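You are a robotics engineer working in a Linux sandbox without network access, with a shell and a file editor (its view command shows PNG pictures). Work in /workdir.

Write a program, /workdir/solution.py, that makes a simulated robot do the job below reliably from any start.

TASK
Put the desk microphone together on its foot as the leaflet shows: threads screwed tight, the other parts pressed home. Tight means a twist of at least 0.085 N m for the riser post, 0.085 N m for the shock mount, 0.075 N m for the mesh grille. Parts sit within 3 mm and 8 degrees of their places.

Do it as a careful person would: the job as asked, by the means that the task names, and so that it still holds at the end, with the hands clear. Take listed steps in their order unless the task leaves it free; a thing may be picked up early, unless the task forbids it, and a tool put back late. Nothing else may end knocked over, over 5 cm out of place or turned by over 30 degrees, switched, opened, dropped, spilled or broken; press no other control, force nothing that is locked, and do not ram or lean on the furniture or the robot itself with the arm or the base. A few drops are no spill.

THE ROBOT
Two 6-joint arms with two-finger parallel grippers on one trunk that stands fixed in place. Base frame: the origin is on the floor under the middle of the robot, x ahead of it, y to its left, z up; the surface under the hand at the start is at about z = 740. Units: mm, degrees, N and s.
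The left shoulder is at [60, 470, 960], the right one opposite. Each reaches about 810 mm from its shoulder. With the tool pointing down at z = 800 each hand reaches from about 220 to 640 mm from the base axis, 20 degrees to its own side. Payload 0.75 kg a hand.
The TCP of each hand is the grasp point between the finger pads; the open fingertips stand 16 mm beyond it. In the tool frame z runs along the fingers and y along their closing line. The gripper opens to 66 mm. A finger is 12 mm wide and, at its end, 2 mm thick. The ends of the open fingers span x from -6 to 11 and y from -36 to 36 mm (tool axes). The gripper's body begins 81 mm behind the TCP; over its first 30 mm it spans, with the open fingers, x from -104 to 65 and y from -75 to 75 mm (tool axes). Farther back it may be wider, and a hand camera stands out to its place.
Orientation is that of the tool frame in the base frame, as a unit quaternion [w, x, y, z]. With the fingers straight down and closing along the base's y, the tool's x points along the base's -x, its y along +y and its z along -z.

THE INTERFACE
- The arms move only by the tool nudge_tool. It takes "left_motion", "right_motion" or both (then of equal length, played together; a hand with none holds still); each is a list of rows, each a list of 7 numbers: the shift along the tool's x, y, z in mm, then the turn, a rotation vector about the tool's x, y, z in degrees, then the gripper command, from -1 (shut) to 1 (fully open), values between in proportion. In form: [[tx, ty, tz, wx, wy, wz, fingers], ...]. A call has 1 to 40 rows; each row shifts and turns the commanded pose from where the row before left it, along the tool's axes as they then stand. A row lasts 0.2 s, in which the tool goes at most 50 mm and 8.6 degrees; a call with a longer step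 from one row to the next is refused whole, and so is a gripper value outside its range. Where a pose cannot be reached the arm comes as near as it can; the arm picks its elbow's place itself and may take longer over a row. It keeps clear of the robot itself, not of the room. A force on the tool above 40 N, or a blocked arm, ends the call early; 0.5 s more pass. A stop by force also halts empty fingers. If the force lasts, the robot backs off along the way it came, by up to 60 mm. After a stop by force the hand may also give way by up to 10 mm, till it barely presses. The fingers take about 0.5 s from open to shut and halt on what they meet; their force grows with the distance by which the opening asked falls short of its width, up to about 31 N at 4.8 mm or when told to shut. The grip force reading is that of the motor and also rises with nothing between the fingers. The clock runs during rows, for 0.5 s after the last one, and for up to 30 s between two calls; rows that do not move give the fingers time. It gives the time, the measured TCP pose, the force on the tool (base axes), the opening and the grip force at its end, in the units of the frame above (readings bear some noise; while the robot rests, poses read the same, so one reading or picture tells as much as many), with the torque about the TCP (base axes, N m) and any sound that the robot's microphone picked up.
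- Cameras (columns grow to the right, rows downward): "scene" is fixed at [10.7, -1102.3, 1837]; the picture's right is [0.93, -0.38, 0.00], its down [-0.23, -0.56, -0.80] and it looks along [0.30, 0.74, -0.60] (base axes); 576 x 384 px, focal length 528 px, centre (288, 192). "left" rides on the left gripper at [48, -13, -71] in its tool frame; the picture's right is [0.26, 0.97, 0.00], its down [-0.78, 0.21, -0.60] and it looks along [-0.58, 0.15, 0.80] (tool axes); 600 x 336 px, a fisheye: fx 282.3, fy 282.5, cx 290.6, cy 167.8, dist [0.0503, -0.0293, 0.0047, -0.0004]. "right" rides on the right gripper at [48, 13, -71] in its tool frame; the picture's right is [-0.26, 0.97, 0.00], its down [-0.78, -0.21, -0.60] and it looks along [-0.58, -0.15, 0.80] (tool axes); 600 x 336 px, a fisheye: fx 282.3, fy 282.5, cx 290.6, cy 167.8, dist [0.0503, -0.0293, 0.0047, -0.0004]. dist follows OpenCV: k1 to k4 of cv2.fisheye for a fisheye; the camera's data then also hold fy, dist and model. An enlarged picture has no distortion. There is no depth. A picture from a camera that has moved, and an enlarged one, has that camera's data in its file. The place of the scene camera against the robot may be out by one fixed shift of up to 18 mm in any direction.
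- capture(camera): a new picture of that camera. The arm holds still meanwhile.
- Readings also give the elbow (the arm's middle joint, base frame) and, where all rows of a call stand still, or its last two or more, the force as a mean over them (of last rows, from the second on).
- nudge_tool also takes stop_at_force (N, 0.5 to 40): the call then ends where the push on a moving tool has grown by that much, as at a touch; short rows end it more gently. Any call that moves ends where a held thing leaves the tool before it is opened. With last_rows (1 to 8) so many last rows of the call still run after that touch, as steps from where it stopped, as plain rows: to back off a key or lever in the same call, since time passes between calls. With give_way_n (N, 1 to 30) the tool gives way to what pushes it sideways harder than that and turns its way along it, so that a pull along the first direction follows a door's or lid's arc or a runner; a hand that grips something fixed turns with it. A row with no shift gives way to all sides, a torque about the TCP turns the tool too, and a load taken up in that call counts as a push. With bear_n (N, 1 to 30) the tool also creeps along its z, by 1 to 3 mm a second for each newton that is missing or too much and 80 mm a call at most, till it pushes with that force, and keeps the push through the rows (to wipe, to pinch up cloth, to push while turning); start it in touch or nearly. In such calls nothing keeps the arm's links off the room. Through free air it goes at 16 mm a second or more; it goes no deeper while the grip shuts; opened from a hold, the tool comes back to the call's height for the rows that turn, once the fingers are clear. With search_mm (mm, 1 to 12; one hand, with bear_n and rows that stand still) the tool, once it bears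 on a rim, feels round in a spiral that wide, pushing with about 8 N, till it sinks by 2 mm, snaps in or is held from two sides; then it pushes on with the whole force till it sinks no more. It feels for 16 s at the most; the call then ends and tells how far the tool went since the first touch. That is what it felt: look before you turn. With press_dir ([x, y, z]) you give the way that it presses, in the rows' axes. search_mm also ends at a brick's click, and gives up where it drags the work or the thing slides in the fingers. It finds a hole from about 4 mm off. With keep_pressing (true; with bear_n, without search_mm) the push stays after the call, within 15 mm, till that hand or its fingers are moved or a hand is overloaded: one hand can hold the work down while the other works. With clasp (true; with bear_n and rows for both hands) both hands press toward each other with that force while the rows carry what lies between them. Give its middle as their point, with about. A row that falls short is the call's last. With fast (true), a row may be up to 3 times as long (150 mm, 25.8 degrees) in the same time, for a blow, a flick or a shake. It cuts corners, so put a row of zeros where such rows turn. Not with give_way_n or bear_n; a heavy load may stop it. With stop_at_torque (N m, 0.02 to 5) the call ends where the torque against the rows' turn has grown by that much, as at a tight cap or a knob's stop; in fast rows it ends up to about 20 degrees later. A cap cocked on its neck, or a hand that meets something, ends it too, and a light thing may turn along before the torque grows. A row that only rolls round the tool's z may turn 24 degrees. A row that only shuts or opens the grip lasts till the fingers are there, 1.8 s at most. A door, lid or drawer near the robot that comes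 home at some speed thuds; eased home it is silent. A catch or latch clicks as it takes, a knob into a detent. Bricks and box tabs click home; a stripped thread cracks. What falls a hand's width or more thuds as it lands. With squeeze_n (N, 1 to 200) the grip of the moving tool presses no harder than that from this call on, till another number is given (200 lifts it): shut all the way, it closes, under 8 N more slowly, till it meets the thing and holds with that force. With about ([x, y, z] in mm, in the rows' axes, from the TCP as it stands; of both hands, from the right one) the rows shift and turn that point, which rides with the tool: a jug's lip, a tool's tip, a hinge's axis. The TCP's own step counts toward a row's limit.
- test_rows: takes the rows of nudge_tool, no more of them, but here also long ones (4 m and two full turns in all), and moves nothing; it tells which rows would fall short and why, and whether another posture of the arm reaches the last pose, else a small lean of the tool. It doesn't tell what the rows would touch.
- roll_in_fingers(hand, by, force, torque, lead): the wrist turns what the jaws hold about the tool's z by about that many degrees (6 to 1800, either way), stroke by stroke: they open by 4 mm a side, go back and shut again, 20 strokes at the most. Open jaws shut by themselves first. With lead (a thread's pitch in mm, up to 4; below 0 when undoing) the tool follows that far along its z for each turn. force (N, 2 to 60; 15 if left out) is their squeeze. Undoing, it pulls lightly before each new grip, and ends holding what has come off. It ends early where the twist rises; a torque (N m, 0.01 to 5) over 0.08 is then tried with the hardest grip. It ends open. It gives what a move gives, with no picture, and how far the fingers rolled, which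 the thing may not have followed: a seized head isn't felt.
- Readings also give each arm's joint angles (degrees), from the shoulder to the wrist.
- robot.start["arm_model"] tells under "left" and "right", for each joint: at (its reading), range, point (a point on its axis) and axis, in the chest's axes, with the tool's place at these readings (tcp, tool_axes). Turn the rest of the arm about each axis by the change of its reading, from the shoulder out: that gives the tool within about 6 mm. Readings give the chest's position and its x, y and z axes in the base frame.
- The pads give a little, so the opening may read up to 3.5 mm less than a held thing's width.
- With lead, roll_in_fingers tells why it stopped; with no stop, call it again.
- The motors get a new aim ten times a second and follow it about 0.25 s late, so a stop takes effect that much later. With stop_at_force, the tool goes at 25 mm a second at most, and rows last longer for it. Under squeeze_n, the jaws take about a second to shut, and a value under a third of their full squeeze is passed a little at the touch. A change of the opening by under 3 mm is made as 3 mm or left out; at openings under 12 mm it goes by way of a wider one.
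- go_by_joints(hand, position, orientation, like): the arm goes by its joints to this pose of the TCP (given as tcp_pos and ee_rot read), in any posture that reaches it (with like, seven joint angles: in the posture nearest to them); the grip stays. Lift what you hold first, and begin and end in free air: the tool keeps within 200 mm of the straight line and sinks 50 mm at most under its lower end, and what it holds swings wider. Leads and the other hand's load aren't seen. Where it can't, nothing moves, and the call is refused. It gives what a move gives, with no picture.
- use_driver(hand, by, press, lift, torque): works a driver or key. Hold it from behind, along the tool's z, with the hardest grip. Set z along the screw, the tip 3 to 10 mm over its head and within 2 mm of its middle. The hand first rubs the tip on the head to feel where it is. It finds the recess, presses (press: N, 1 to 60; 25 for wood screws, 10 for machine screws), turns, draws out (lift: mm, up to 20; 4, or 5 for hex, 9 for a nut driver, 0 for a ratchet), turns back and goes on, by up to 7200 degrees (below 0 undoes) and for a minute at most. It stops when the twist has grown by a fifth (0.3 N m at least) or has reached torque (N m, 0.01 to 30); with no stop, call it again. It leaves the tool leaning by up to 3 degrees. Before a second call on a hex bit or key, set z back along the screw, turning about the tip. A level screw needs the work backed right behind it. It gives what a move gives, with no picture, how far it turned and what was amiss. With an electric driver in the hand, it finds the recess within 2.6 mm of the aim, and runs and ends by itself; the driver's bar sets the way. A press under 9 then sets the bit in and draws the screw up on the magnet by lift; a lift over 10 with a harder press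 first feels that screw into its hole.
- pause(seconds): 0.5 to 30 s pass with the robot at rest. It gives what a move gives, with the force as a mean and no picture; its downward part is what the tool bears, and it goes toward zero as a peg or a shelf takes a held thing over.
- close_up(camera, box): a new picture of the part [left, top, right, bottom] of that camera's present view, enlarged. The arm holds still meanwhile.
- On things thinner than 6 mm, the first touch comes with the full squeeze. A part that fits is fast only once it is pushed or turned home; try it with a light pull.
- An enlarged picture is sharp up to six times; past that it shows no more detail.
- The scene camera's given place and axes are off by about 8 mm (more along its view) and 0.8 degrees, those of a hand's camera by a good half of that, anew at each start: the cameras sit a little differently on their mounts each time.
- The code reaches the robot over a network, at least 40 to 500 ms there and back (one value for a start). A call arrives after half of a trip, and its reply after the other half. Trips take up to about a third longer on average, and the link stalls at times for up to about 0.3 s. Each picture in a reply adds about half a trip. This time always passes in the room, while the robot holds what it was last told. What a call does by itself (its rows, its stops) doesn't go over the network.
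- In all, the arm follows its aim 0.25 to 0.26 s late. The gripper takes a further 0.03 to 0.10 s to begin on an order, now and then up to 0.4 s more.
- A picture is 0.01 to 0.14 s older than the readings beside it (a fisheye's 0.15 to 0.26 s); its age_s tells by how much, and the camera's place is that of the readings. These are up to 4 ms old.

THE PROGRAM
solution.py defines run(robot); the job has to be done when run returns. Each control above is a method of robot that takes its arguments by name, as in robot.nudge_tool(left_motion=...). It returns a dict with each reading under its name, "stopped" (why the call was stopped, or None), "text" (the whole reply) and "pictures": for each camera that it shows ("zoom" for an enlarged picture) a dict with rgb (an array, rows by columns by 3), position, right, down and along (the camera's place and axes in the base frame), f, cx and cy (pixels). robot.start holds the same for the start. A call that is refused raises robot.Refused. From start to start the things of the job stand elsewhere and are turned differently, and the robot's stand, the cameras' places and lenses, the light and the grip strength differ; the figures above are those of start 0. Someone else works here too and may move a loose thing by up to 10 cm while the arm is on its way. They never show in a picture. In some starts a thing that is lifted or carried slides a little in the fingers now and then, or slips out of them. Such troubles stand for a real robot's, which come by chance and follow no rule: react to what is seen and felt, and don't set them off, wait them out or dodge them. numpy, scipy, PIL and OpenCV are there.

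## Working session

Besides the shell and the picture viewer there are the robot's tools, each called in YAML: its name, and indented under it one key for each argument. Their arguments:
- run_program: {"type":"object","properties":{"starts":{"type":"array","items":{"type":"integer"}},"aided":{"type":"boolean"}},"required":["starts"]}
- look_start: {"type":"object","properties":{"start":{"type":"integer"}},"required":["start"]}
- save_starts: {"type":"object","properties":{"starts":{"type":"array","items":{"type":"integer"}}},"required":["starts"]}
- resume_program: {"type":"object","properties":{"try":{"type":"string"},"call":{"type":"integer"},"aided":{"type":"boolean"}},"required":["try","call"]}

Start 0 reads:
time_s: 0.0
left_tcp_pos: [360.9, 268.0, 983.3]
left_ee_rot: [-0.003, 0.0, 1.0, 0.003]
left_force: [0.1, 0.4, 0.4]
left_ft_torque: [0.0, -0.02, 0.01]
left_gripper_width: 65.9
left_finger_force: 0.2
left_joint angles: [33.9, 2.7, 0.0, 101.6, 0.0, 76.3, 33.8]
left_elbow: [120.9, 428.8, 1257.1]
right_tcp_pos: [350.4, -51.0, 1015.3]
right_ee_rot: [-0.003, -0.002, 1.0, -0.005]
right_force: [-0.2, -0.3, 0.6]
right_ft_torque: [0.02, 0.0, 0.02]
right_gripper_width: 65.9
right_finger_force: 0.0
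right_joint angles: [55.3, 33.4, 0.0, 49.5, 0.1, 97.9, 55.1]
right_elbow: [182.0, -293.1, 1178.1]
chest position: [-0.1, 0.1, 959.9]
chest axes: [[1.0, 0.0004, 0.0], [-0.0004, 1.0, 0.0], [0.0, 0.0, 1.0]]
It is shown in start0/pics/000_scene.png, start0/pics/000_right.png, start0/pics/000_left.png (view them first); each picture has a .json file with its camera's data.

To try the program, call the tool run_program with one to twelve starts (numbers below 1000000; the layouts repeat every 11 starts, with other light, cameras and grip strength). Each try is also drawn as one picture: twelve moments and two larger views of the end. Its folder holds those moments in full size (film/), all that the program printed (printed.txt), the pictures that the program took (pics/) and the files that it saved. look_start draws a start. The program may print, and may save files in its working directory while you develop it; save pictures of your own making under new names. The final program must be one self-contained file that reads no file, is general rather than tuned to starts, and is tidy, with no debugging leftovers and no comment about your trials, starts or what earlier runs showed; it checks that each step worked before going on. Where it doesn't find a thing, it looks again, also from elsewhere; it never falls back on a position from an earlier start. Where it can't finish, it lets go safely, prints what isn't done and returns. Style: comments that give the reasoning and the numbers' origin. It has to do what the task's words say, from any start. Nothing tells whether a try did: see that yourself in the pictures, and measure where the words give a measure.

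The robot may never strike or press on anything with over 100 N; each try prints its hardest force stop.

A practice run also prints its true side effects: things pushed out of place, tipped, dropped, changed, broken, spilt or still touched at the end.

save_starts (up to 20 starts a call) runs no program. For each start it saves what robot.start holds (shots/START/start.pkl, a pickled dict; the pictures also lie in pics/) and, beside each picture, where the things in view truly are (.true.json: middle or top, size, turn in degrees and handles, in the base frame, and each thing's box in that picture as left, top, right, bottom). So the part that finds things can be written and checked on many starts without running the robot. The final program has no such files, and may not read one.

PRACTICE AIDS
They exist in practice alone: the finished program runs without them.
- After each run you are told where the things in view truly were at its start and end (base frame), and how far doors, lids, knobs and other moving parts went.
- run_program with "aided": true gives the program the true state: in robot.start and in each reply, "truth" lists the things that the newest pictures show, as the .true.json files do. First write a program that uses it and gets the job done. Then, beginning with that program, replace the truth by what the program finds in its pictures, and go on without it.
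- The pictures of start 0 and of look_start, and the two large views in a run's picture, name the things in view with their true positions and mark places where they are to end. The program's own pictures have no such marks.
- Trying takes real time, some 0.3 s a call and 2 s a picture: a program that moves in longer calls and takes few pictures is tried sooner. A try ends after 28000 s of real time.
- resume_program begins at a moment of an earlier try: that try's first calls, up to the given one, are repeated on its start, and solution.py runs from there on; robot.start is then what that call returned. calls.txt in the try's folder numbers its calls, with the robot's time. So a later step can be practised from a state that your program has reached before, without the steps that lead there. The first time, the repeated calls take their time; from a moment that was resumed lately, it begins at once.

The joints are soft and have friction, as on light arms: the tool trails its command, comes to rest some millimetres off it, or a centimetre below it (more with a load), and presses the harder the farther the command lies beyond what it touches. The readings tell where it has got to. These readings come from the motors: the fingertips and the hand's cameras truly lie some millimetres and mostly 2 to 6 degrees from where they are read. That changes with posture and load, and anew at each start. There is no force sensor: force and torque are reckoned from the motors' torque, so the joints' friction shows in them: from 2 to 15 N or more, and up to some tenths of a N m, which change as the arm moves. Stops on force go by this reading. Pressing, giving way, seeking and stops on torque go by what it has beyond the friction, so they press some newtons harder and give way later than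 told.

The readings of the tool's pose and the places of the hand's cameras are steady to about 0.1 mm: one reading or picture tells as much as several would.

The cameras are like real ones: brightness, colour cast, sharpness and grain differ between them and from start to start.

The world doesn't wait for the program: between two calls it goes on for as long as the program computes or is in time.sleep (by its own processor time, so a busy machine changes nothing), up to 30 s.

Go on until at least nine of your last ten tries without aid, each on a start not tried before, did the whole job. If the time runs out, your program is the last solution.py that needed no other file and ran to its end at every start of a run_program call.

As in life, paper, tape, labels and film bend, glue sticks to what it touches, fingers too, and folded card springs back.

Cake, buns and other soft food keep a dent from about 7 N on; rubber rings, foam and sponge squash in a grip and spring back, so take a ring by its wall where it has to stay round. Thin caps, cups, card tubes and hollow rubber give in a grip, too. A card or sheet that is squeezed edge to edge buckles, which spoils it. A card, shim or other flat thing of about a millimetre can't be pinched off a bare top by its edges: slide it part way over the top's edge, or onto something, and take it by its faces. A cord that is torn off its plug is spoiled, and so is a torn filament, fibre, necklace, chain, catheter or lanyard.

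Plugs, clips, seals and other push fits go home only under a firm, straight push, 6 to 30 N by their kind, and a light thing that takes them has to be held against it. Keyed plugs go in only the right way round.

```bash
cd /workdir; ls -laR . | head -50; cat start0/pics/*.json; nproc; free -g; python3 -c "import cv2, scipy, numpy; print(cv2.__version__, scipy.__version__, numpy.__version__)"
```

```text
.:
total 16
drwxr-xr-x  4 agent agent 4096 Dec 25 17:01 .
drwxr-xr-x 22 root  root  4096 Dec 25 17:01 ..
drwxr-xr-x  2 agent agent 4096 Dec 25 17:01 pics
drwxr-xr-x  3 agent agent 4096 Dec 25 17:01 start0

./pics:
total 8
drwxr-xr-x 2 agent agent 4096 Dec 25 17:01 .
drwxr-xr-x 4 agent agent 4096 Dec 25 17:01 ..

./start0:
total 12
drwxr-xr-x 3 agent agent 4096 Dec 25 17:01 .
drwxr-xr-x 4 agent agent 4096 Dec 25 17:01 ..
drwxr-xr-x 2 agent agent 4096 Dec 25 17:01 pics

./start0/pics:
total 820
drwxr-xr-x 2 agent agent   4096 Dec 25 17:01 .
drwxr-xr-x 3 agent agent   4096 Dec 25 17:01 ..
-rw-r--r-- 1 agent agent    273 Jan  1  1970 000_left.json
-rw-r--r-- 1 agent agent 241879 Jan  1  1970 000_left.png
-rw-r--r-- 1 agent agent    273 Jan  1  1970 000_right.json
-rw-r--r-- 1 agent agent 239068 Jan  1  1970 000_right.png
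-rw-r--r-- 1 agent agent    195 Jan  1  1970 000_scene.json
-rw-r--r-- 1 agent agent 331599 Jan  1  1970 000_scene.png
{"position": [312.6, 255.2, 1054.4], "right": [-0.2556, 0.9668, 0.0069], "down": [0.7796, 0.2019, 0.5928], "along": [0.5717, 0.1569, -0.8053], "f": 282.3, "cx": 290.6, "cy": 167.8, "fy": 282.5, "dist": [0.0503, -0.0293, 0.0047, -0.0004], "model": "fisheye", "age_s": 0.209}{"position": [303.8, -37.3, 1087.4], "right": [0.2537, 0.9673, -0.012], "down": [0.7806, -0.1974, 0.5931], "along": [0.5713, -0.1598, -0.8051], "f": 282.3, "cx": 290.6, "cy": 167.8, "fy": 282.5, "dist": [0.0503, -0.0293, 0.0047, -0.0004], "model": "fisheye", "age_s": 0.23}{"position": [10.7, -1102.3, 1837.0], "right": [0.9256, -0.3786, 0.0], "down": [-0.2283, -0.5581, -0.7978], "along": [0.302, 0.7384, -0.603], "f": 527.5, "cx": 288.0, "cy": 192.0, "age_s": 0.027}2
               total        used        free      shared  buff/cache   available
Mem:               3           0           3           0           0           3
Swap:              0           0           0
4.12.0 1.16.1 2.3.5
```

View /workdir/start0/pics/000_scene.png

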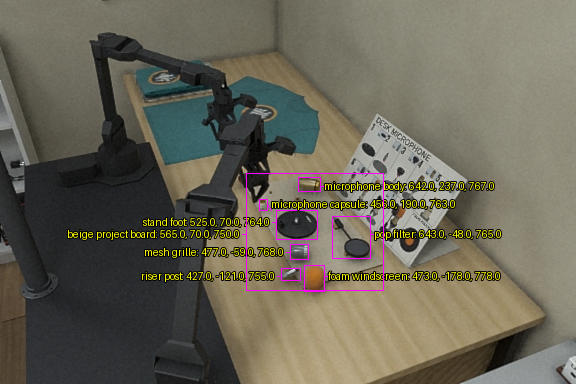

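View /workdir/start0/pics/000_right.png

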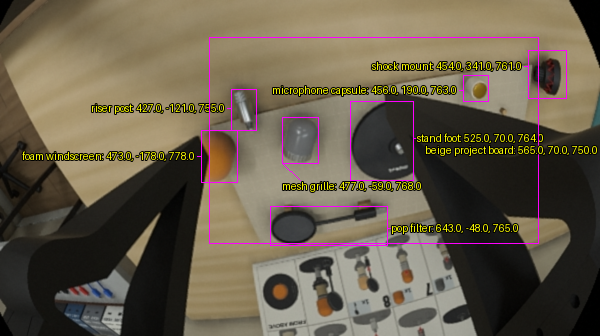

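View /workdir/start0/pics/000_left.png

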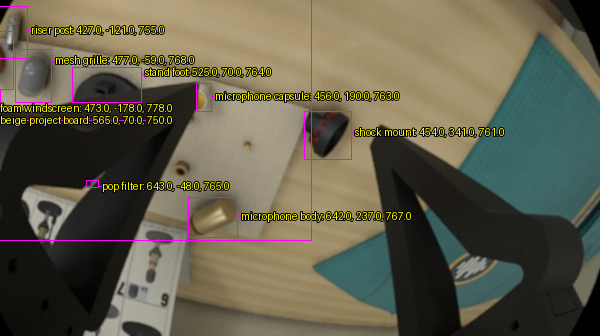

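save_starts:
  starts: [0,1,2,3,4,5,6,7,8,9,10]

```text
shots/0: start.pkl, pics/000_scene.true.json, pics/000_right.true.json, pics/000_left.true.json
shots/1: start.pkl, pics/000_scene.true.json, pics/000_right.true.json, pics/000_left.true.json
shots/2: start.pkl, pics/000_scene.true.json, pics/000_right.true.json, pics/000_left.true.json
shots/3: start.pkl, pics/000_scene.true.json, pics/000_right.true.json, pics/000_left.true.json
shots/4: start.pkl, pics/000_scene.true.json, pics/000_right.true.json, pics/000_left.true.json
shots/5: start.pkl, pics/000_scene.true.json, pics/000_right.true.json, pics/000_left.true.json
shots/6: start.pkl, pics/000_scene.true.json, pics/000_right.true.json, pics/000_left.true.json
shots/7: start.pkl, pics/000_scene.true.json, pics/000_right.true.json, pics/000_left.true.json
shots/8: start.pkl, pics/000_scene.true.json, pics/000_right.true.json, pics/000_left.true.json
shots/9: start.pkl, pics/000_scene.true.json, pics/000_right.true.json, pics/000_left.true.json
shots/10: start.pkl, pics/000_scene.true.json, pics/000_right.true.json, pics/000_left.true.json
```

```bash
cd /workdir; ls -R . | head -100
```

```text
.:
pics
shots
start0

./pics:

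./shots:
0
1
10
2
3
4
5
6
7
8
9

./shots/0:
pics
start.pkl

./shots/0/pics:
000_left.json
000_left.png
000_left.true.json
000_right.json
000_right.png
000_right.true.json
000_scene.json
000_scene.png
000_scene.true.json

./shots/1:
pics
start.pkl

./shots/1/pics:
000_left.json
000_left.png
000_left.true.json
000_right.json
000_right.png
000_right.true.json
000_scene.json
000_scene.png
000_scene.true.json

./shots/10:
pics
start.pkl

./shots/10/pics:
000_left.json
000_left.png
000_left.true.json
000_right.json
000_right.png
000_right.true.json
000_scene.json
000_scene.png
000_scene.true.json

./shots/2:
pics
start.pkl

./shots/2/pics:
000_left.json
000_left.png
000_left.true.json
000_right.json
000_right.png
000_right.true.json
000_scene.json
000_scene.png
000_scene.true.json

./shots/3:
pics
start.pkl

./shots/3/pics:
000_left.json
000_left.png
000_left.true.json
000_right.json
000_right.png
000_right.true.json
000_scene.json
000_scene.png
000_scene.true.json

./shots/4:
pics
start.pkl

./shots/4/pics:
```

```bash
cd /workdir; cat shots/0/pics/000_scene.true.json; echo; cat shots/0/pics/000_left.true.json; echo; python3 -c "
import pickle
s=pickle.load(open('shots/0/start.pkl','rb'))
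for k,v in s.items():
    if k=='pictures':
        for c,p in v.items(): print(c,{a:(b.shape if a=='rgb' else b) for a,b in p.items()})
    else: print(k,v)
"
```

```text
{"time_s": 0.0, "things": [{"name": "stand foot", "centre": [525.0, 70.0, 764.0], "size": [130.0, 130.0, 32.0], "yaw": -90.0, "tilt": 0, "foot_top_z": [748.0, 780.0], "box": [276, 210, 317, 239]}, {"name": "riser post", "centre": [427.0, -121.0, 755.0], "size": [20.0, 20.0, 52.0], "yaw": -179.0, "tilt": 77, "foot_top_z": [740.0, 771.0], "box": [281, 268, 300, 280]}, {"name": "shock mount", "centre": [454.0, 341.0, 761.0], "size": [58.0, 58.0, 38.0], "yaw": 71.0, "tilt": 57, "foot_top_z": [723.0, 799.0]}, {"name": "microphone body", "centre": [642.0, 237.0, 767.0], "size": [38.0, 38.0, 70.0], "yaw": -129.0, "tilt": 90, "foot_top_z": [745.0, 788.0], "box": [298, 177, 320, 191]}, {"name": "microphone capsule", "centre": [456.0, 190.0, 763.0], "size": [26.0, 26.0, 31.0], "yaw": -116.0, "tilt": 0, "foot_top_z": [748.0, 779.0], "box": [259, 199, 267, 210]}, {"name": "mesh grille", "centre": [477.0, -59.0, 768.0], "size": [40.0, 40.0, 52.0], "yaw": -115.0, "tilt": 90, "foot_top_z": [745.0, 791.0], "box": [290, 244, 308, 259]}, {"name": "foam windscreen", "centre": [473.0, -178.0, 778.0], "size": [54.0, 54.0, 60.0], "yaw": 180.0, "tilt": 0, "foot_top_z": [748.0, 808.0], "box": [304, 265, 324, 291]}, {"name": "pop filter", "centre": [643.0, -48.0, 765.0], "size": [76.0, 14.0, 196.0], "yaw": 0.0, "tilt": 90, "foot_top_z": [758.0, 772.0], "box": [332, 216, 370, 258]}, {"name": "beige project board", "centre": [565.0, 70.0, 750.0], "size": [500.0, 250.0, 21.0], "yaw": -90.0, "tilt": 0, "foot_top_z": [740.0, 761.0], "box": [246, 173, 383, 290]}]}
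{"time_s": 0.0, "things": [{"name": "stand foot", "centre": [525.0, 70.0, 764.0], "size": [130.0, 130.0, 32.0], "yaw": -90.0, "tilt": 0, "foot_top_z": [748.0, 780.0], "box": [72, 67, 141, 102]}, {"name": "riser post", "centre": [427.0, -121.0, 755.0], "size": [20.0, 20.0, 52.0], "yaw": -179.0, "tilt": 77, "foot_top_z": [740.0, 771.0], "box": [-3, 6, 27, 58]}, {"name": "shock mount", "centre": [454.0, 341.0, 761.0], "size": [58.0, 58.0, 38.0], "yaw": 71.0, "tilt": 57, "foot_top_z": [723.0, 799.0], "box": [304, 111, 351, 159]}, {"name": "microphone body", "centre": [642.0, 237.0, 767.0], "size": [38.0, 38.0, 70.0], "yaw": -129.0, "tilt": 90, "foot_top_z": [745.0, 788.0], "box": [188, 197, 237, 237]}, {"name": "microphone capsule", "centre": [456.0, 190.0, 763.0], "size": [26.0, 26.0, 31.0], "yaw": -116.0, "tilt": 0, "foot_top_z": [748.0, 779.0], "box": [196, 83, 211, 111]}, {"name": "mesh grille", "centre": [477.0, -59.0, 768.0], "size": [40.0, 40.0, 52.0], "yaw": -115.0, "tilt": 90, "foot_top_z": [745.0, 791.0], "box": [15, 49, 51, 102]}, {"name": "foam windscreen", "centre": [473.0, -178.0, 778.0], "size": [54.0, 54.0, 60.0], "yaw": 180.0, "tilt": 0, "foot_top_z": [748.0, 808.0], "box": [-31, 31, 13, 89]}, {"name": "pop filter", "centre": [643.0, -48.0, 765.0], "size": [76.0, 14.0, 196.0], "yaw": 0.0, "tilt": 90, "foot_top_z": [758.0, 772.0], "box": [86, 180, 98, 187]}, {"name": "beige project board", "centre": [565.0, 70.0, 750.0], "size": [500.0, 250.0, 21.0], "yaw": -90.0, "tilt": 0, "foot_top_z": [740.0, 761.0], "box": [-20, -29, 311, 240]}]}
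stopped None
text time_s: 0.0
left_tcp_pos: [360.9, 268.0, 983.3]
left_ee_rot: [-0.003, 0.0, 1.0, 0.003]
left_force: [0.1, 0.4, 0.4]
left_ft_torque: [0.0, -0.02, 0.01]
left_gripper_width: 65.9
left_finger_force: 0.2
left_joint angles: [33.9, 2.7, 0.0, 101.6, 0.0, 76.3, 33.8]
left_elbow: [120.9, 428.8, 1257.1]
right_tcp_pos: [350.4, -51.0, 1015.3]
right_ee_rot: [-0.003, -0.002, 1.0, -0.005]
right_force: [-0.2, -0.3, 0.6]
right_ft_torque: [0.02, 0.0, 0.02]
right_gripper_width: 65.9
right_finger_force: 0.0
right_joint angles: [55.3, 33.4, 0.0, 49.5, 0.1, 97.9, 55.1]
right_elbow: [182.0, -293.1, 1178.1]
chest position: [-0.1, 0.1, 959.9]
chest axes: [[1.0, 0.0004, 0.0], [-0.0004, 1.0, 0.0], [0.0, 0.0, 1.0]]
time_s 0.0
left_tcp_pos [360.9, 268.0, 983.3]
left_ee_rot [-0.003, 0.0, 1.0, 0.003]
left_force [0.1, 0.4, 0.4]
left_ft_torque [0.0, -0.02, 0.01]
left_gripper_width 65.9
left_finger_force 0.2
left_joint angles [33.9, 2.7, 0.0, 101.6, 0.0, 76.3, 33.8]
left_elbow [120.9, 428.8, 1257.1]
right_tcp_pos [350.4, -51.0, 1015.3]
right_ee_rot [-0.003, -0.002, 1.0, -0.005]
right_force [-0.2, -0.3, 0.6]
right_ft_torque [0.02, 0.0, 0.02]
right_gripper_width 65.9
right_finger_force 0.0
right_joint angles [55.3, 33.4, 0.0, 49.5, 0.1, 97.9, 55.1]
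right_elbow [182.0, -293.1, 1178.1]
chest position [-0.1, 0.1, 959.9]
chest axes [[1.0, 0.0004, 0.0], [-0.0004, 1.0, 0.0], [0.0, 0.0, 1.0]]
scene {'position': array([   10.7, -1102.3,  1837. ]), 'right': array([ 0.9256, -0.3786,  0.    ]), 'down': array([-0.2283, -0.5581, -0.7978]), 'along': array([ 0.302 ,  0.7384, -0.603 ]), 'f': 527.5, 'cx': 288.0, 'cy': 192.0, 'age_s': 0.027, 'rgb': (384, 576, 3)}
right {'position': array([ 303.8,  -37.3, 1087.4]), 'right': array([ 0.2537,  0.9673, -0.012 ]), 'down': array([ 0.7806, -0.1974,  0.5931]), 'along': array([ 0.5713, -0.1598, -0.8051]), 'f': 282.3, 'cx': 290.6, 'cy': 167.8, 'fy': 282.5, 'dist': array([ 0.0503, -0.0293,  0.0047, -0.0004]), 'model': 'fisheye', 'age_s': 0.23, 'rgb': (336, 600, 3)}
left {'position': array([ 312.6,  255.2, 1054.4]), 'right': array([-0.2556,  0.9668,  0.0069]), 'down': array([0.7796, 0.2019, 0.5928]), 'along': array([ 0.5717,  0.1569, -0.8053]), 'f': 282.3, 'cx': 290.6, 'cy': 167.8, 'fy': 282.5, 'dist': array([ 0.0503, -0.0293,  0.0047, -0.0004]), 'model': 'fisheye', 'age_s': 0.209, 'rgb': (336, 600, 3)}
arm_model {'left': {'at': [33.9, 2.68, 0.0, 101.59, 0.02, 76.26, 33.82], 'range': [[-175.0, 175.0], [-104.0, 70.0], [0.0, 0.0], [2.0, 178.0], [-175.0, 175.0], [-105.0, 126.0], [-175.0, 175.0]], 'point': [[60.0, 470.0, -48.0], [60.0, 470.0, 0.0], [60.0, 470.0, 0.0], [121.0, 429.0, 296.9], [281.9, 320.9, 247.6], [362.4, 266.9, 222.9], [361.5, 267.4, 118.2]], 'axis': [[0.0, 0.0, -1.0], [0.5577, 0.8301, 0.0], [0.0, 0.0, 0.0], [0.5577, 0.8301, 0.0], [-0.8044, 0.5405, 0.2465], [0.5576, 0.8301, -0.0004], [0.0079, -0.0048, 1.0]], 'slides': [False, False, False, False, False, False, False], 'tcp': [360.9, 267.8, 23.2], 'tool_axes': [[-1.0, 0.0004, 0.0071], [0.0005, 1.0, 0.0048], [-0.0071, 0.0048, -1.0]]},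 'right': {'at': [55.26, 33.36, 0.0, 49.49, 0.05, 97.94, 55.08], 'range': [[-175.0, 175.0], [-104.0, 70.0], [0.0, 0.0], [2.0, 178.0], [-175.0, 175.0], [-105.0, 126.0], [-175.0, 175.0]], 'point': [[60.0, -470.0, -48.1], [60.0, -470.0, 0.0], [60.0, -470.0, 0.0], [182.3, -293.6, 217.8], [295.4, -130.5, 242.7], [351.9, -49.0, 255.2], [351.0, -50.1, 150.5]], 'axis': [[0.0, 0.0, 1.0], [-0.8218, 0.5698, 0.0], [0.0, 0.0, 0.0], [-0.8218, 0.5698, 0.0], [0.5654, 0.8154, 0.1245], [-0.8218, 0.5697, 0.0009], [-0.0086, -0.0107, -0.9999]], 'slides': [False, False, False, False, False, False, False], 'tcp': [350.3, -51.1, 55.5], 'tool_axes': [[-1.0, -0.0025, 0.0078], [-0.0026, 0.9999, -0.0107], [-0.0078, -0.0107, -0.9999]]}}
```

```bash
cd /workdir; python3 -c "
from PIL import Image
ims=[Image.open(f'shots/{i}/pics/000_scene.png') for i in range(11)]
W,H=ims[0].size
m=Image.new('RGB',(W*3,H*4))
for i,im in enumerate(ims): m.paste(im,((i%3)*W,(i//3)*H))
m.save('m_scene.png')
"
```

```text
(no output)
```

View /workdir/m_scene.png

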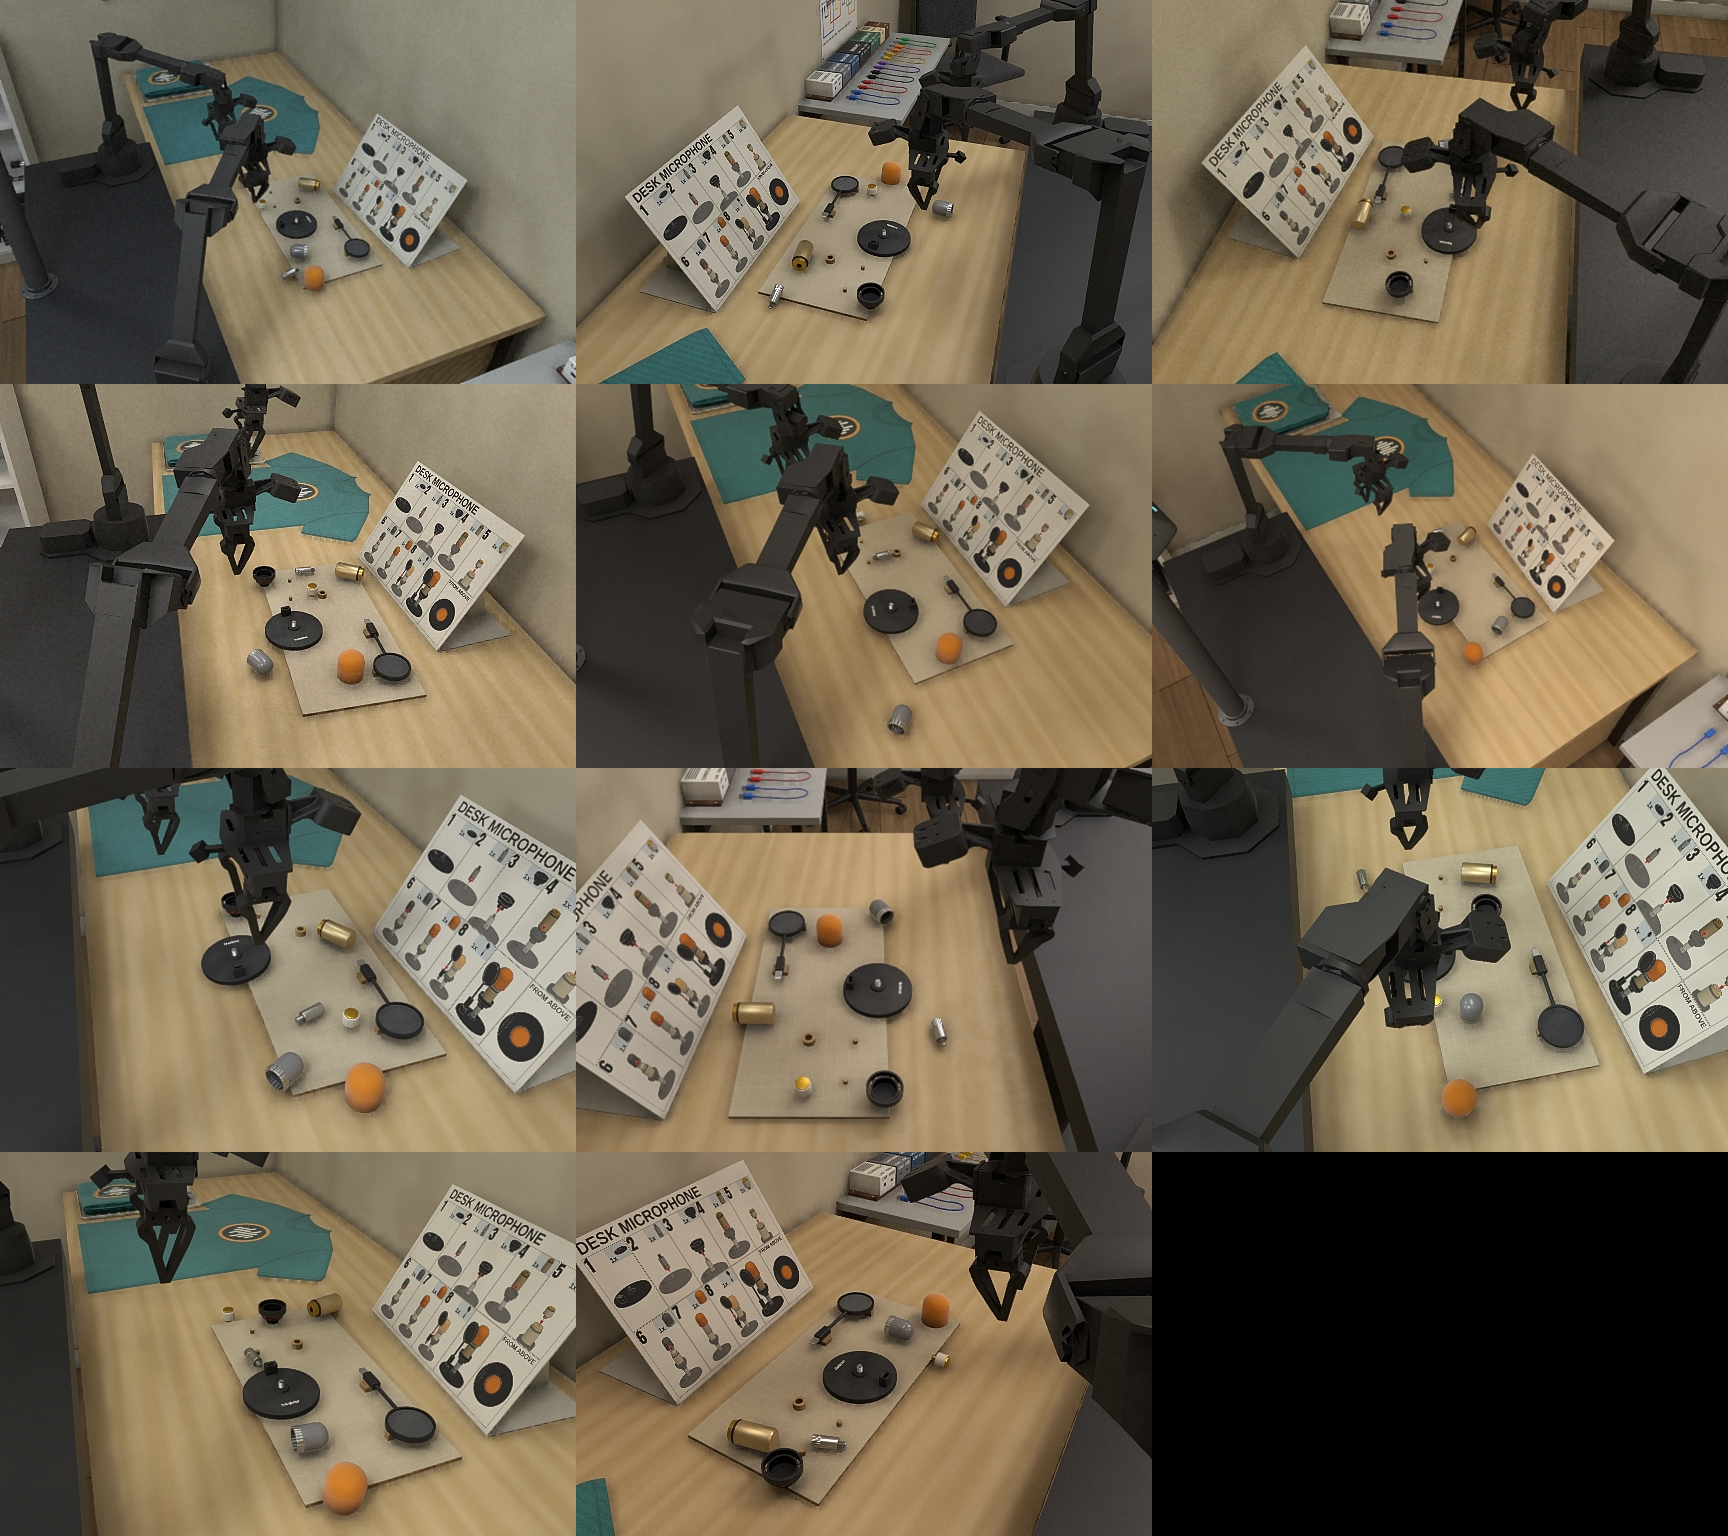

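```bash
cd /workdir; cat > showtruth.py <<'E'
import json,sys,pickle
for i in map(int,sys.argv[1:]):
    th={}
    for c in ['scene','left','right']:
        for t in json.load(open(f'shots/{i}/pics/000_{c}.true.json'))['things']:
            th[t['name']]=t
    s=pickle.load(open(f'shots/{i}/start.pkl','rb'))
    print('start',i,'L',s['left_tcp_pos'],'R',s['right_tcp_pos'],'chest',s['chest position'],s['chest axes'][0],'cam',s['scene']['position'] if 'scene' in s else s['pictures']['scene']['position'])
    for n in sorted(th):
        t=th[n]; print('   %-22s'%n,t['centre'],t['size'],'yaw',t['yaw'],'tilt',t['tilt'],t['foot_top_z'],{k:v for k,v in t.items() if k not in('name','centre','size','yaw','tilt','foot_top_z','box')})
E
python3 showtruth.py 0 1 2 3 4 5 6 7 8 9 10
```

```text
start 0 L [360.9, 268.0, 983.3] R [350.4, -51.0, 1015.3] chest [-0.1, 0.1, 959.9] [1.0, 0.0004, 0.0] cam [   10.7 -1102.3  1837. ]
   beige project board    [565.0, 70.0, 750.0] [500.0, 250.0, 21.0] yaw -90.0 tilt 0 [740.0, 761.0] {}
   foam windscreen        [473.0, -178.0, 778.0] [54.0, 54.0, 60.0] yaw 180.0 tilt 0 [748.0, 808.0] {}
   mesh grille            [477.0, -59.0, 768.0] [40.0, 40.0, 52.0] yaw -115.0 tilt 90 [745.0, 791.0] {}
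   microphone body        [642.0, 237.0, 767.0] [38.0, 38.0, 70.0] yaw -129.0 tilt 90 [745.0, 788.0] {}
   microphone capsule     [456.0, 190.0, 763.0] [26.0, 26.0, 31.0] yaw -116.0 tilt 0 [748.0, 779.0] {}
   pop filter             [643.0, -48.0, 765.0] [76.0, 14.0, 196.0] yaw 0.0 tilt 90 [758.0, 772.0] {}
   riser post             [427.0, -121.0, 755.0] [20.0, 20.0, 52.0] yaw -179.0 tilt 77 [740.0, 771.0] {}
   shock mount            [454.0, 341.0, 761.0] [58.0, 58.0, 38.0] yaw 71.0 tilt 57 [723.0, 799.0] {}
   stand foot             [525.0, 70.0, 764.0] [130.0, 130.0, 32.0] yaw -90.0 tilt 0 [748.0, 780.0] {}
start 1 L [362.4, 208.9, 1005.5] R [335.3, -115.2, 983.3] chest [0.0, -0.1, 960.2] [1.0, 0.0004, 0.0] cam [ 219.4 1020.1 1585.8]
   beige project board    [565.0, 70.0, 750.0] [500.0, 250.0, 21.0] yaw -90.0 tilt 0 [740.0, 761.0] {}
   foam windscreen        [535.0, -195.0, 775.0] [54.0, 54.0, 60.0] yaw -104.0 tilt 13 [738.0, 812.0] {}
   mesh grille            [367.0, -90.0, 760.0] [40.0, 40.0, 52.0] yaw 87.0 tilt 90 [738.0, 782.0] {}
   microphone body        [634.0, 201.0, 767.0] [38.0, 38.0, 70.0] yaw -167.0 tilt 90 [748.0, 786.0] {}
   microphone capsule     [564.0, -105.0, 763.0] [26.0, 26.0, 31.0] yaw -12.0 tilt 0 [748.0, 779.0] {}
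   pop filter             [643.0, -48.0, 765.0] [76.0, 14.0, 196.0] yaw 0.0 tilt 90 [758.0, 772.0] {}
   riser post             [643.0, 329.0, 755.0] [20.0, 20.0, 52.0] yaw 89.0 tilt 115 [735.0, 775.0] {}
   shock mount            [445.0, 281.0, 767.0] [58.0, 58.0, 38.0] yaw 42.0 tilt 0 [748.0, 786.0] {}
   stand foot             [479.0, 67.0, 764.0] [130.0, 130.0, 32.0] yaw 168.0 tilt 0 [748.0, 780.0] {}
start 2 L [385.0, 253.6, 1053.8] R [335.4, -114.0, 1005.8] chest [0.0, -0.1, 959.9] [1.0, 0.0, 0.0] cam [ 336.7  807.2 1747.8]
   beige project board    [565.0, 70.0, 750.0] [500.0, 250.0, 21.0] yaw -90.0 tilt 0 [740.0, 761.0] {}
   foam windscreen        [423.0, -139.0, 775.0] [54.0, 54.0, 60.0] yaw -111.0 tilt 12 [738.0, 812.0] {}
   mesh grille            [507.0, -168.0, 768.0] [40.0, 40.0, 52.0] yaw -68.0 tilt 90 [745.0, 791.0] {}
   microphone body        [667.0, 90.0, 767.0] [38.0, 38.0, 70.0] yaw -180.0 tilt 90 [745.0, 788.0] {}
   microphone capsule     [567.0, 67.0, 763.0] [26.0, 26.0, 31.0] yaw 174.0 tilt 0 [748.0, 779.0] {}
   pop filter             [643.0, -48.0, 765.0] [76.0, 14.0, 196.0] yaw 0.0 tilt 90 [758.0, 772.0] {}
   riser post             [455.0, -24.0, 758.0] [20.0, 20.0, 52.0] yaw 121.0 tilt 90 [746.0, 769.0] {}
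   shock mount            [533.0, 266.0, 767.0] [58.0, 58.0, 38.0] yaw 129.0 tilt 0 [748.0, 786.0] {}
   stand foot             [459.0, 90.0, 764.0] [130.0, 130.0, 32.0] yaw -1.0 tilt 0 [748.0, 780.0] {}
start 3 L [384.7, 406.6, 1079.8] R [290.0, -9.1, 1037.9] chest [0.0, -0.0, 959.9] [1.0, 0.0, 0.0] cam [ 212.9 -789.2 1514.4]
   beige project board    [515.0, 126.0, 750.0] [500.0, 250.0, 21.0] yaw -91.0 tilt 0 [740.0, 761.0] {}
   foam windscreen        [505.0, -43.0, 778.0] [54.0, 54.0, 60.0] yaw 19.0 tilt 0 [748.0, 808.0] {}
   mesh grille            [334.0, 19.0, 760.0] [40.0, 40.0, 52.0] yaw -156.0 tilt 90 [734.0, 786.0] {}
   microphone body        [619.0, 302.0, 767.0] [38.0, 38.0, 70.0] yaw 151.0 tilt 90 [748.0, 786.0] {}
   microphone capsule     [503.0, 244.0, 763.0] [26.0, 26.0, 31.0] yaw 85.0 tilt 0 [748.0, 779.0] {}
   pop filter             [591.0, 7.0, 765.0] [76.0, 14.0, 196.0] yaw -1.0 tilt 90 [758.0, 772.0] {}
   riser post             [512.0, 345.0, 758.0] [20.0, 20.0, 52.0] yaw -1.0 tilt 90 [748.0, 768.0] {}
   shock mount            [397.0, 320.0, 767.0] [58.0, 58.0, 38.0] yaw 151.0 tilt 0 [748.0, 786.0] {}
   stand foot             [426.0, 118.0, 764.0] [130.0, 130.0, 32.0] yaw -172.0 tilt 0 [748.0, 780.0] {}
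start 4 L [330.6, 126.9, 1018.2] R [323.8, -143.4, 1052.5] chest [-0.1, -0.2, 959.8] [1.0, 0.0, 0.0] cam [  94.6 -789.7 1738.3]
   beige project board    [565.0, -30.0, 750.0] [500.0, 250.0, 21.0] yaw -90.0 tilt 0 [740.0, 761.0] {}
   foam windscreen        [539.0, -245.0, 778.0] [54.0, 54.0, 60.0] yaw -79.0 tilt 0 [748.0, 808.0] {}
   mesh grille            [374.0, -345.0, 760.0] [40.0, 40.0, 52.0] yaw -47.0 tilt 90 [734.0, 786.0] {}
   microphone body        [676.0, 109.0, 767.0] [38.0, 38.0, 70.0] yaw -146.0 tilt 90 [745.0, 788.0] {}
   microphone capsule     [547.0, 248.0, 753.0] [26.0, 26.0, 31.0] yaw -30.0 tilt 91 [738.0, 768.0] {}
   pop filter             [643.0, -148.0, 765.0] [76.0, 14.0, 196.0] yaw 0.0 tilt 90 [758.0, 772.0] {}
   riser post             [534.0, 84.0, 758.0] [20.0, 20.0, 52.0] yaw -94.0 tilt 90 [746.0, 769.0] {}
   shock mount            [450.0, 187.0, 767.0] [58.0, 58.0, 38.0] yaw 104.0 tilt 0 [748.0, 786.0] {}
   stand foot             [477.0, -87.0, 764.0] [130.0, 130.0, 32.0] yaw 75.0 tilt 0 [748.0, 780.0] {}
start 5 L [361.1, 270.5, 1039.3] R [285.2, -51.8, 1059.1] chest [0.1, -0.1, 960.2] [1.0, 0.0004, 0.0] cam [ -53.  -748.7 2119.6]
   beige project board    [565.0, 70.0, 750.0] [500.0, 250.0, 21.0] yaw -90.0 tilt 0 [740.0, 761.0] {}
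   foam windscreen        [421.0, -159.0, 775.0] [54.0, 54.0, 60.0] yaw 120.0 tilt 12 [738.0, 812.0] {}
   mesh grille            [549.0, -122.0, 768.0] [40.0, 40.0, 52.0] yaw 115.0 tilt 90 [745.0, 791.0] {}
   microphone body        [664.0, 230.0, 767.0] [38.0, 38.0, 70.0] yaw 110.0 tilt 90 [745.0, 788.0] {}
   microphone capsule     [483.0, 177.0, 763.0] [26.0, 26.0, 31.0] yaw -126.0 tilt 0 [748.0, 779.0] {}
   pop filter             [643.0, -48.0, 765.0] [76.0, 14.0, 196.0] yaw 0.0 tilt 90 [758.0, 772.0] {}
   riser post             [592.0, 307.0, 758.0] [20.0, 20.0, 52.0] yaw -104.0 tilt 90 [746.0, 769.0] {}
   shock mount            [471.0, 256.0, 767.0] [58.0, 58.0, 38.0] yaw -42.0 tilt 0 [748.0, 786.0] {}
   stand foot             [429.0, 42.0, 763.0] [130.0, 130.0, 32.0] yaw 140.0 tilt 7 [736.0, 789.0] {}
start 6 L [345.9, 74.8, 981.4] R [415.7, -251.5, 1028.6] chest [0.2, 0.1, 959.9] [1.0, 0.0, 0.0] cam [ 296.7 -747.6 1395.5]
   beige project board    [574.0, -57.0, 750.0] [500.0, 250.0, 21.0] yaw -91.0 tilt 0 [740.0, 761.0] {}
   foam windscreen        [541.0, -337.0, 770.0] [54.0, 54.0, 60.0] yaw -153.0 tilt 0 [740.0, 800.0] {}
   mesh grille            [447.0, -274.0, 768.0] [40.0, 40.0, 52.0] yaw 120.0 tilt 90 [744.0, 791.0] {}
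   microphone body        [644.0, 7.0, 767.0] [38.0, 38.0, 70.0] yaw -147.0 tilt 90 [745.0, 788.0] {}
   microphone capsule     [577.0, -209.0, 763.0] [26.0, 26.0, 31.0] yaw -11.0 tilt 0 [748.0, 779.0] {}
   pop filter             [650.0, -176.0, 765.0] [76.0, 14.0, 196.0] yaw -1.0 tilt 90 [758.0, 772.0] {}
   riser post             [520.0, -171.0, 758.0] [20.0, 20.0, 52.0] yaw 107.0 tilt 90 [746.0, 769.0] {}
   shock mount            [483.0, 160.0, 767.0] [58.0, 58.0, 38.0] yaw 145.0 tilt 0 [748.0, 786.0] {}
   stand foot             [442.0, 11.0, 763.0] [130.0, 130.0, 32.0] yaw -5.0 tilt 7 [739.0, 787.0] {}
start 7 L [317.5, 272.7, 1088.5] R [349.1, -58.0, 984.3] chest [-0.1, -0.0, 960.0] [1.0, 0.0, 0.0] cam [ 476.4  677.9 1467.3]
   beige project board    [565.0, 70.0, 750.0] [500.0, 250.0, 21.0] yaw -90.0 tilt 0 [740.0, 761.0] {}
   foam windscreen        [551.0, -77.0, 778.0] [54.0, 54.0, 60.0] yaw -153.0 tilt 0 [748.0, 808.0] {}
   mesh grille            [446.0, -146.0, 768.0] [40.0, 40.0, 52.0] yaw 31.0 tilt 90 [744.0, 791.0] {}
   microphone body        [675.0, 132.0, 767.0] [38.0, 38.0, 70.0] yaw -91.0 tilt 90 [745.0, 788.0] {}
   microphone capsule     [576.0, 279.0, 763.0] [26.0, 26.0, 31.0] yaw -39.0 tilt 0 [748.0, 779.0] {}
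   pop filter             [643.0, -48.0, 765.0] [76.0, 14.0, 196.0] yaw 0.0 tilt 90 [758.0, 772.0] {}
   riser post             [348.0, 164.0, 750.0] [20.0, 20.0, 52.0] yaw -24.0 tilt 90 [740.0, 760.0] {}
   shock mount            [448.0, 290.0, 767.0] [58.0, 58.0, 38.0] yaw -63.0 tilt 0 [748.0, 786.0] {}
   stand foot             [455.0, 66.0, 764.0] [130.0, 130.0, 32.0] yaw 87.0 tilt 0 [748.0, 780.0] {}
start 8 L [393.8, 224.1, 984.1] R [346.5, -72.1, 985.1] chest [-0.1, -0.0, 960.0] [1.0, 0.0, 0.0] cam [ 337.8 -385.9 1563.6]
   beige project board    [515.0, 120.0, 750.0] [500.0, 250.0, 21.0] yaw -90.0 tilt 0 [740.0, 761.0] {}
   foam windscreen        [401.0, -147.0, 775.0] [54.0, 54.0, 60.0] yaw -141.0 tilt 11 [738.0, 811.0] {}
   mesh grille            [453.0, 0.0, 774.0] [40.0, 40.0, 52.0] yaw -90.0 tilt 0 [748.0, 800.0] {}
   microphone body        [535.0, 294.0, 767.0] [38.0, 38.0, 70.0] yaw -107.0 tilt 90 [745.0, 788.0] {}
   microphone capsule     [394.0, 24.0, 763.0] [26.0, 26.0, 31.0] yaw 95.0 tilt 0 [748.0, 779.0] {}
   microphone leaflet     [783.0, 60.0, 873.0] [420.0, 193.0, 265.0] yaw -85.0 tilt 0 [740.0, 1005.0] {}
   pop filter             [593.0, 2.0, 765.0] [76.0, 14.0, 196.0] yaw 0.0 tilt 90 [758.0, 772.0] {}
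   riser post             [305.0, 332.0, 750.0] [20.0, 20.0, 52.0] yaw -175.0 tilt 90 [737.0, 763.0] {}
   shock mount            [526.0, 196.0, 767.0] [58.0, 58.0, 38.0] yaw -69.0 tilt 0 [748.0, 786.0] {}
   stand foot             [389.0, 137.0, 764.0] [130.0, 130.0, 32.0] yaw 81.0 tilt 0 [748.0, 780.0] {}
start 9 L [375.1, 184.5, 995.5] R [314.8, -162.7, 1071.5] chest [0.1, 0.0, 960.0] [1.0, 0.0, 0.0] cam [ 245.4 -720.7 1323.3]
   beige project board    [565.0, -30.0, 750.0] [500.0, 250.0, 21.0] yaw -90.0 tilt 0 [740.0, 761.0] {}
   foam windscreen        [491.0, -292.0, 776.0] [54.0, 54.0, 60.0] yaw 162.0 tilt 15 [738.0, 814.0] {}
   mesh grille            [490.0, -182.0, 768.0] [40.0, 40.0, 52.0] yaw 83.0 tilt 90 [745.0, 791.0] {}
   microphone body        [680.0, 183.0, 767.0] [38.0, 38.0, 70.0] yaw 101.0 tilt 90 [745.0, 788.0] {}
   microphone capsule     [482.0, 233.0, 755.0] [26.0, 26.0, 31.0] yaw -156.0 tilt 0 [740.0, 771.0] {}
   pop filter             [643.0, -148.0, 765.0] [76.0, 14.0, 196.0] yaw 0.0 tilt 90 [758.0, 772.0] {}
   riser post             [481.0, 56.0, 758.0] [20.0, 20.0, 52.0] yaw -172.0 tilt 90 [746.0, 769.0] {}
   shock mount            [564.0, 189.0, 767.0] [58.0, 58.0, 38.0] yaw -93.0 tilt 0 [748.0, 786.0] {}
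   stand foot             [493.0, -50.0, 764.0] [130.0, 130.0, 32.0] yaw 180.0 tilt 0 [748.0, 780.0] {}
start 10 L [281.5, 69.4, 1059.5] R [366.7, -201.3, 1036.7] chest [0.0, 0.1, 960.0] [1.0, 0.0, 0.0] cam [ 182.9  561.1 1368.4]
   beige project board    [569.0, -28.0, 750.0] [500.0, 250.0, 21.0] yaw -91.0 tilt 0 [740.0, 761.0] {}
   foam windscreen        [487.0, -254.0, 778.0] [54.0, 54.0, 60.0] yaw -111.0 tilt 0 [748.0, 808.0] {}
   mesh grille            [522.0, -170.0, 768.0] [40.0, 40.0, 52.0] yaw -92.0 tilt 90 [745.0, 791.0] {}
   microphone body        [592.0, 183.0, 767.0] [38.0, 38.0, 70.0] yaw -78.0 tilt 90 [745.0, 788.0] {}
   microphone capsule     [426.0, -140.0, 753.0] [26.0, 26.0, 31.0] yaw 90.0 tilt 91 [735.0, 770.0] {}
   pop filter             [645.0, -147.0, 765.0] [76.0, 14.0, 196.0] yaw -1.0 tilt 90 [758.0, 772.0] {}
   riser post             [489.0, 131.0, 758.0] [20.0, 20.0, 52.0] yaw 111.0 tilt 90 [746.0, 769.0] {}
   shock mount            [510.0, 216.0, 767.0] [58.0, 58.0, 38.0] yaw -111.0 tilt 0 [748.0, 786.0] {}
   stand foot             [529.0, -27.0, 764.0] [130.0, 130.0, 32.0] yaw -91.0 tilt 0 [748.0, 780.0] {}
```

```bash
cd /workdir; cat > solution.py <<'E'
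import numpy as np, json, pickle
from PIL import Image
def run(robot):
    s=robot.start
    print(list(s.keys()))
    print(s.get('truth'))
    boxes=[[380,20,576,150],[380,110,576,240],[380,200,576,330]]
    for b in boxes:
        r=robot.close_up(camera='scene',box=b)
        print(r['text'], list(r.keys()))
        print({k:(v.shape if k=='rgb' else v) for k,v in r['pictures']['zoom'].items()})
    for b in [[190,150,290,230],[260,130,370,200],[250,210,400,340],[340,180,440,290],[200,110,290,170]]:
        r=robot.close_up(camera='scene',box=b)
E
```

```text
(no output)
```

run_program:
  starts: [6]
  aided: true

```text
start 6: the program ran to its end; ended at 1 s after 8 calls; force stops 0; side effects: none; picture: runs/002_start6/film.png
truly, at the start (base frame, mm): stand foot middle [442.0, 11.0, 763.0], turned -5.0 degrees; riser post middle [520.0, -171.0, 758.0], turned 107.0 degrees; shock mount middle [483.0, 160.0, 767.0], turned 145.0 degrees; microphone body middle [644.0, 7.0, 767.0], turned -147.0 degrees; microphone capsule middle [577.0, -209.0, 763.0], turned -11.0 degrees; mesh grille middle [447.0, -274.0, 768.0], turned 120.0 degrees; foam windscreen middle [541.0, -337.0, 770.0], turned -153.0 degrees; pop filter middle [650.0, -176.0, 765.0], turned -1.0 degrees; beige project board middle [574.0, -57.0, 750.0], turned -91.0 degrees
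truly, at the end (base frame, mm): stand foot middle [442.0, 11.0, 763.0], turned -5.0 degrees; riser post middle [520.0, -171.0, 758.0], turned 107.0 degrees; shock mount middle [483.0, 160.0, 767.0], turned 145.0 degrees; microphone body middle [644.0, 7.0, 767.0], turned -147.0 degrees; microphone capsule middle [577.0, -209.0, 763.0], turned -11.0 degrees; mesh grille middle [447.0, -274.0, 768.0], turned 120.0 degrees; foam windscreen middle [541.0, -337.0, 770.0], turned -153.0 degrees; pop filter middle [650.0, -176.0, 765.0], turned -1.0 degrees; beige project board middle [574.0, -57.0, 750.0], turned -91.0 degrees
es', 'arm_model']
[{'name': 'stand foot', 'centre': [442.0, 11.0, 763.0], 'size': [130.0, 130.0, 32.0], 'yaw': -5.0, 'tilt': 7, 'foot_top_z': [739.0, 787.0]}, {'name': 'riser post', 'centre': [520.0, -171.0, 758.0], 'size': [20.0, 20.0, 52.0], 'yaw': 107.0, 'tilt': 90, 'foot_top_z': [746.0, 769.0]}, {'name': 'shock mount', 'centre': [483.0, 160.0, 767.0], 'size': [58.0, 58.0, 38.0], 'yaw': 145.0, 'tilt': 0, 'foot_top_z': [748.0, 786.0]}, {'name': 'microphone body', 'centre': [644.0, 7.0, 767.0], 'size': [38.0, 38.0, 70.0], 'yaw': -147.0, 'tilt': 90, 'foot_top_z': [745.0, 788.0]}, {'name': 'microphone capsule', 'centre': [577.0, -209.0, 763.0], 'size': [26.0, 26.0, 31.0], 'yaw': -11.0, 'tilt': 0, 'foot_top_z': [748.0, 779.0]}, {'name': 'mesh grille', 'centre': [447.0, -274.0, 768.0], 'size': [40.0, 40.0, 52.0], 'yaw': 120.0, 'tilt': 90, 'foot_top_z': [744.0, 791.0]}, {'name': 'foam windscreen', 'centre': [541.0, -337.0, 770.0], 'size': [54.0, 54.0, 60.0], 'yaw': -153.0, 'tilt': 0, 'foot_top_z': [740.0, 800.0]}, {'name': 'pop filter', 'centre': [650.0, -176.0, 765.0], 'size': [76.0, 14.0, 196.0], 'yaw': -1.0, 'tilt': 90, 'foot_top_z': [758.0, 772.0]},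 {'name': 'beige project board', 'centre': [574.0, -57.0, 750.0], 'size': [500.0, 250.0, 21.0], 'yaw': -91.0, 'tilt': 0, 'foot_top_z': [740.0, 761.0]}]
2.94 times; it has an f, cx and cy of its own ['stopped', 'text', '2.94 times; it has an f, cx and cy of its own', 'truth', 'pictures']
{'position': array([ 296.7, -747.6, 1395.5]), 'right': array([ 0.948 , -0.3182,  0.    ]), 'down': array([-0.2027, -0.6038, -0.7709]), 'along': array([ 0.2453,  0.7309, -0.6369]), 'f': 1550.3, 'cx': -270.4, 'cy': 506.4, 'age_s': 0.046, 'rgb': (384, 576, 3)}
2.94 times; it has an f, cx and cy of its own ['stopped', 'text', '2.94 times; it has an f, cx and cy of its own', 'truth', 'pictures']
{'position': array([ 296.7, -747.6, 1395.5]), 'right': array([ 0.948 , -0.3182,  0.    ]), 'down': array([-0.2027, -0.6038, -0.7709]), 'along': array([ 0.2453,  0.7309, -0.6369]), 'f': 1550.3, 'cx': -270.4, 'cy': 242.0, 'age_s': 0.03, 'rgb': (384, 576, 3)}
2.94 times; it has an f, cx and cy of its own ['stopped', 'text', '2.94 times; it has an f, cx and cy of its own', 'truth', 'pictures']
{'position': array([ 296.7, -747.6, 1395.5]), 'right': array([ 0.948 , -0.3182,  0.    ]), 'down': array([-0.2027, -0.6038, -0.7709]), 'along': array([ 0.2453,  0.7309, -0.6369]), 'f': 1550.3, 'cx': -270.4, 'cy': -22.5, 'age_s': 0.036, 'rgb': (384, 576, 3)}
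```

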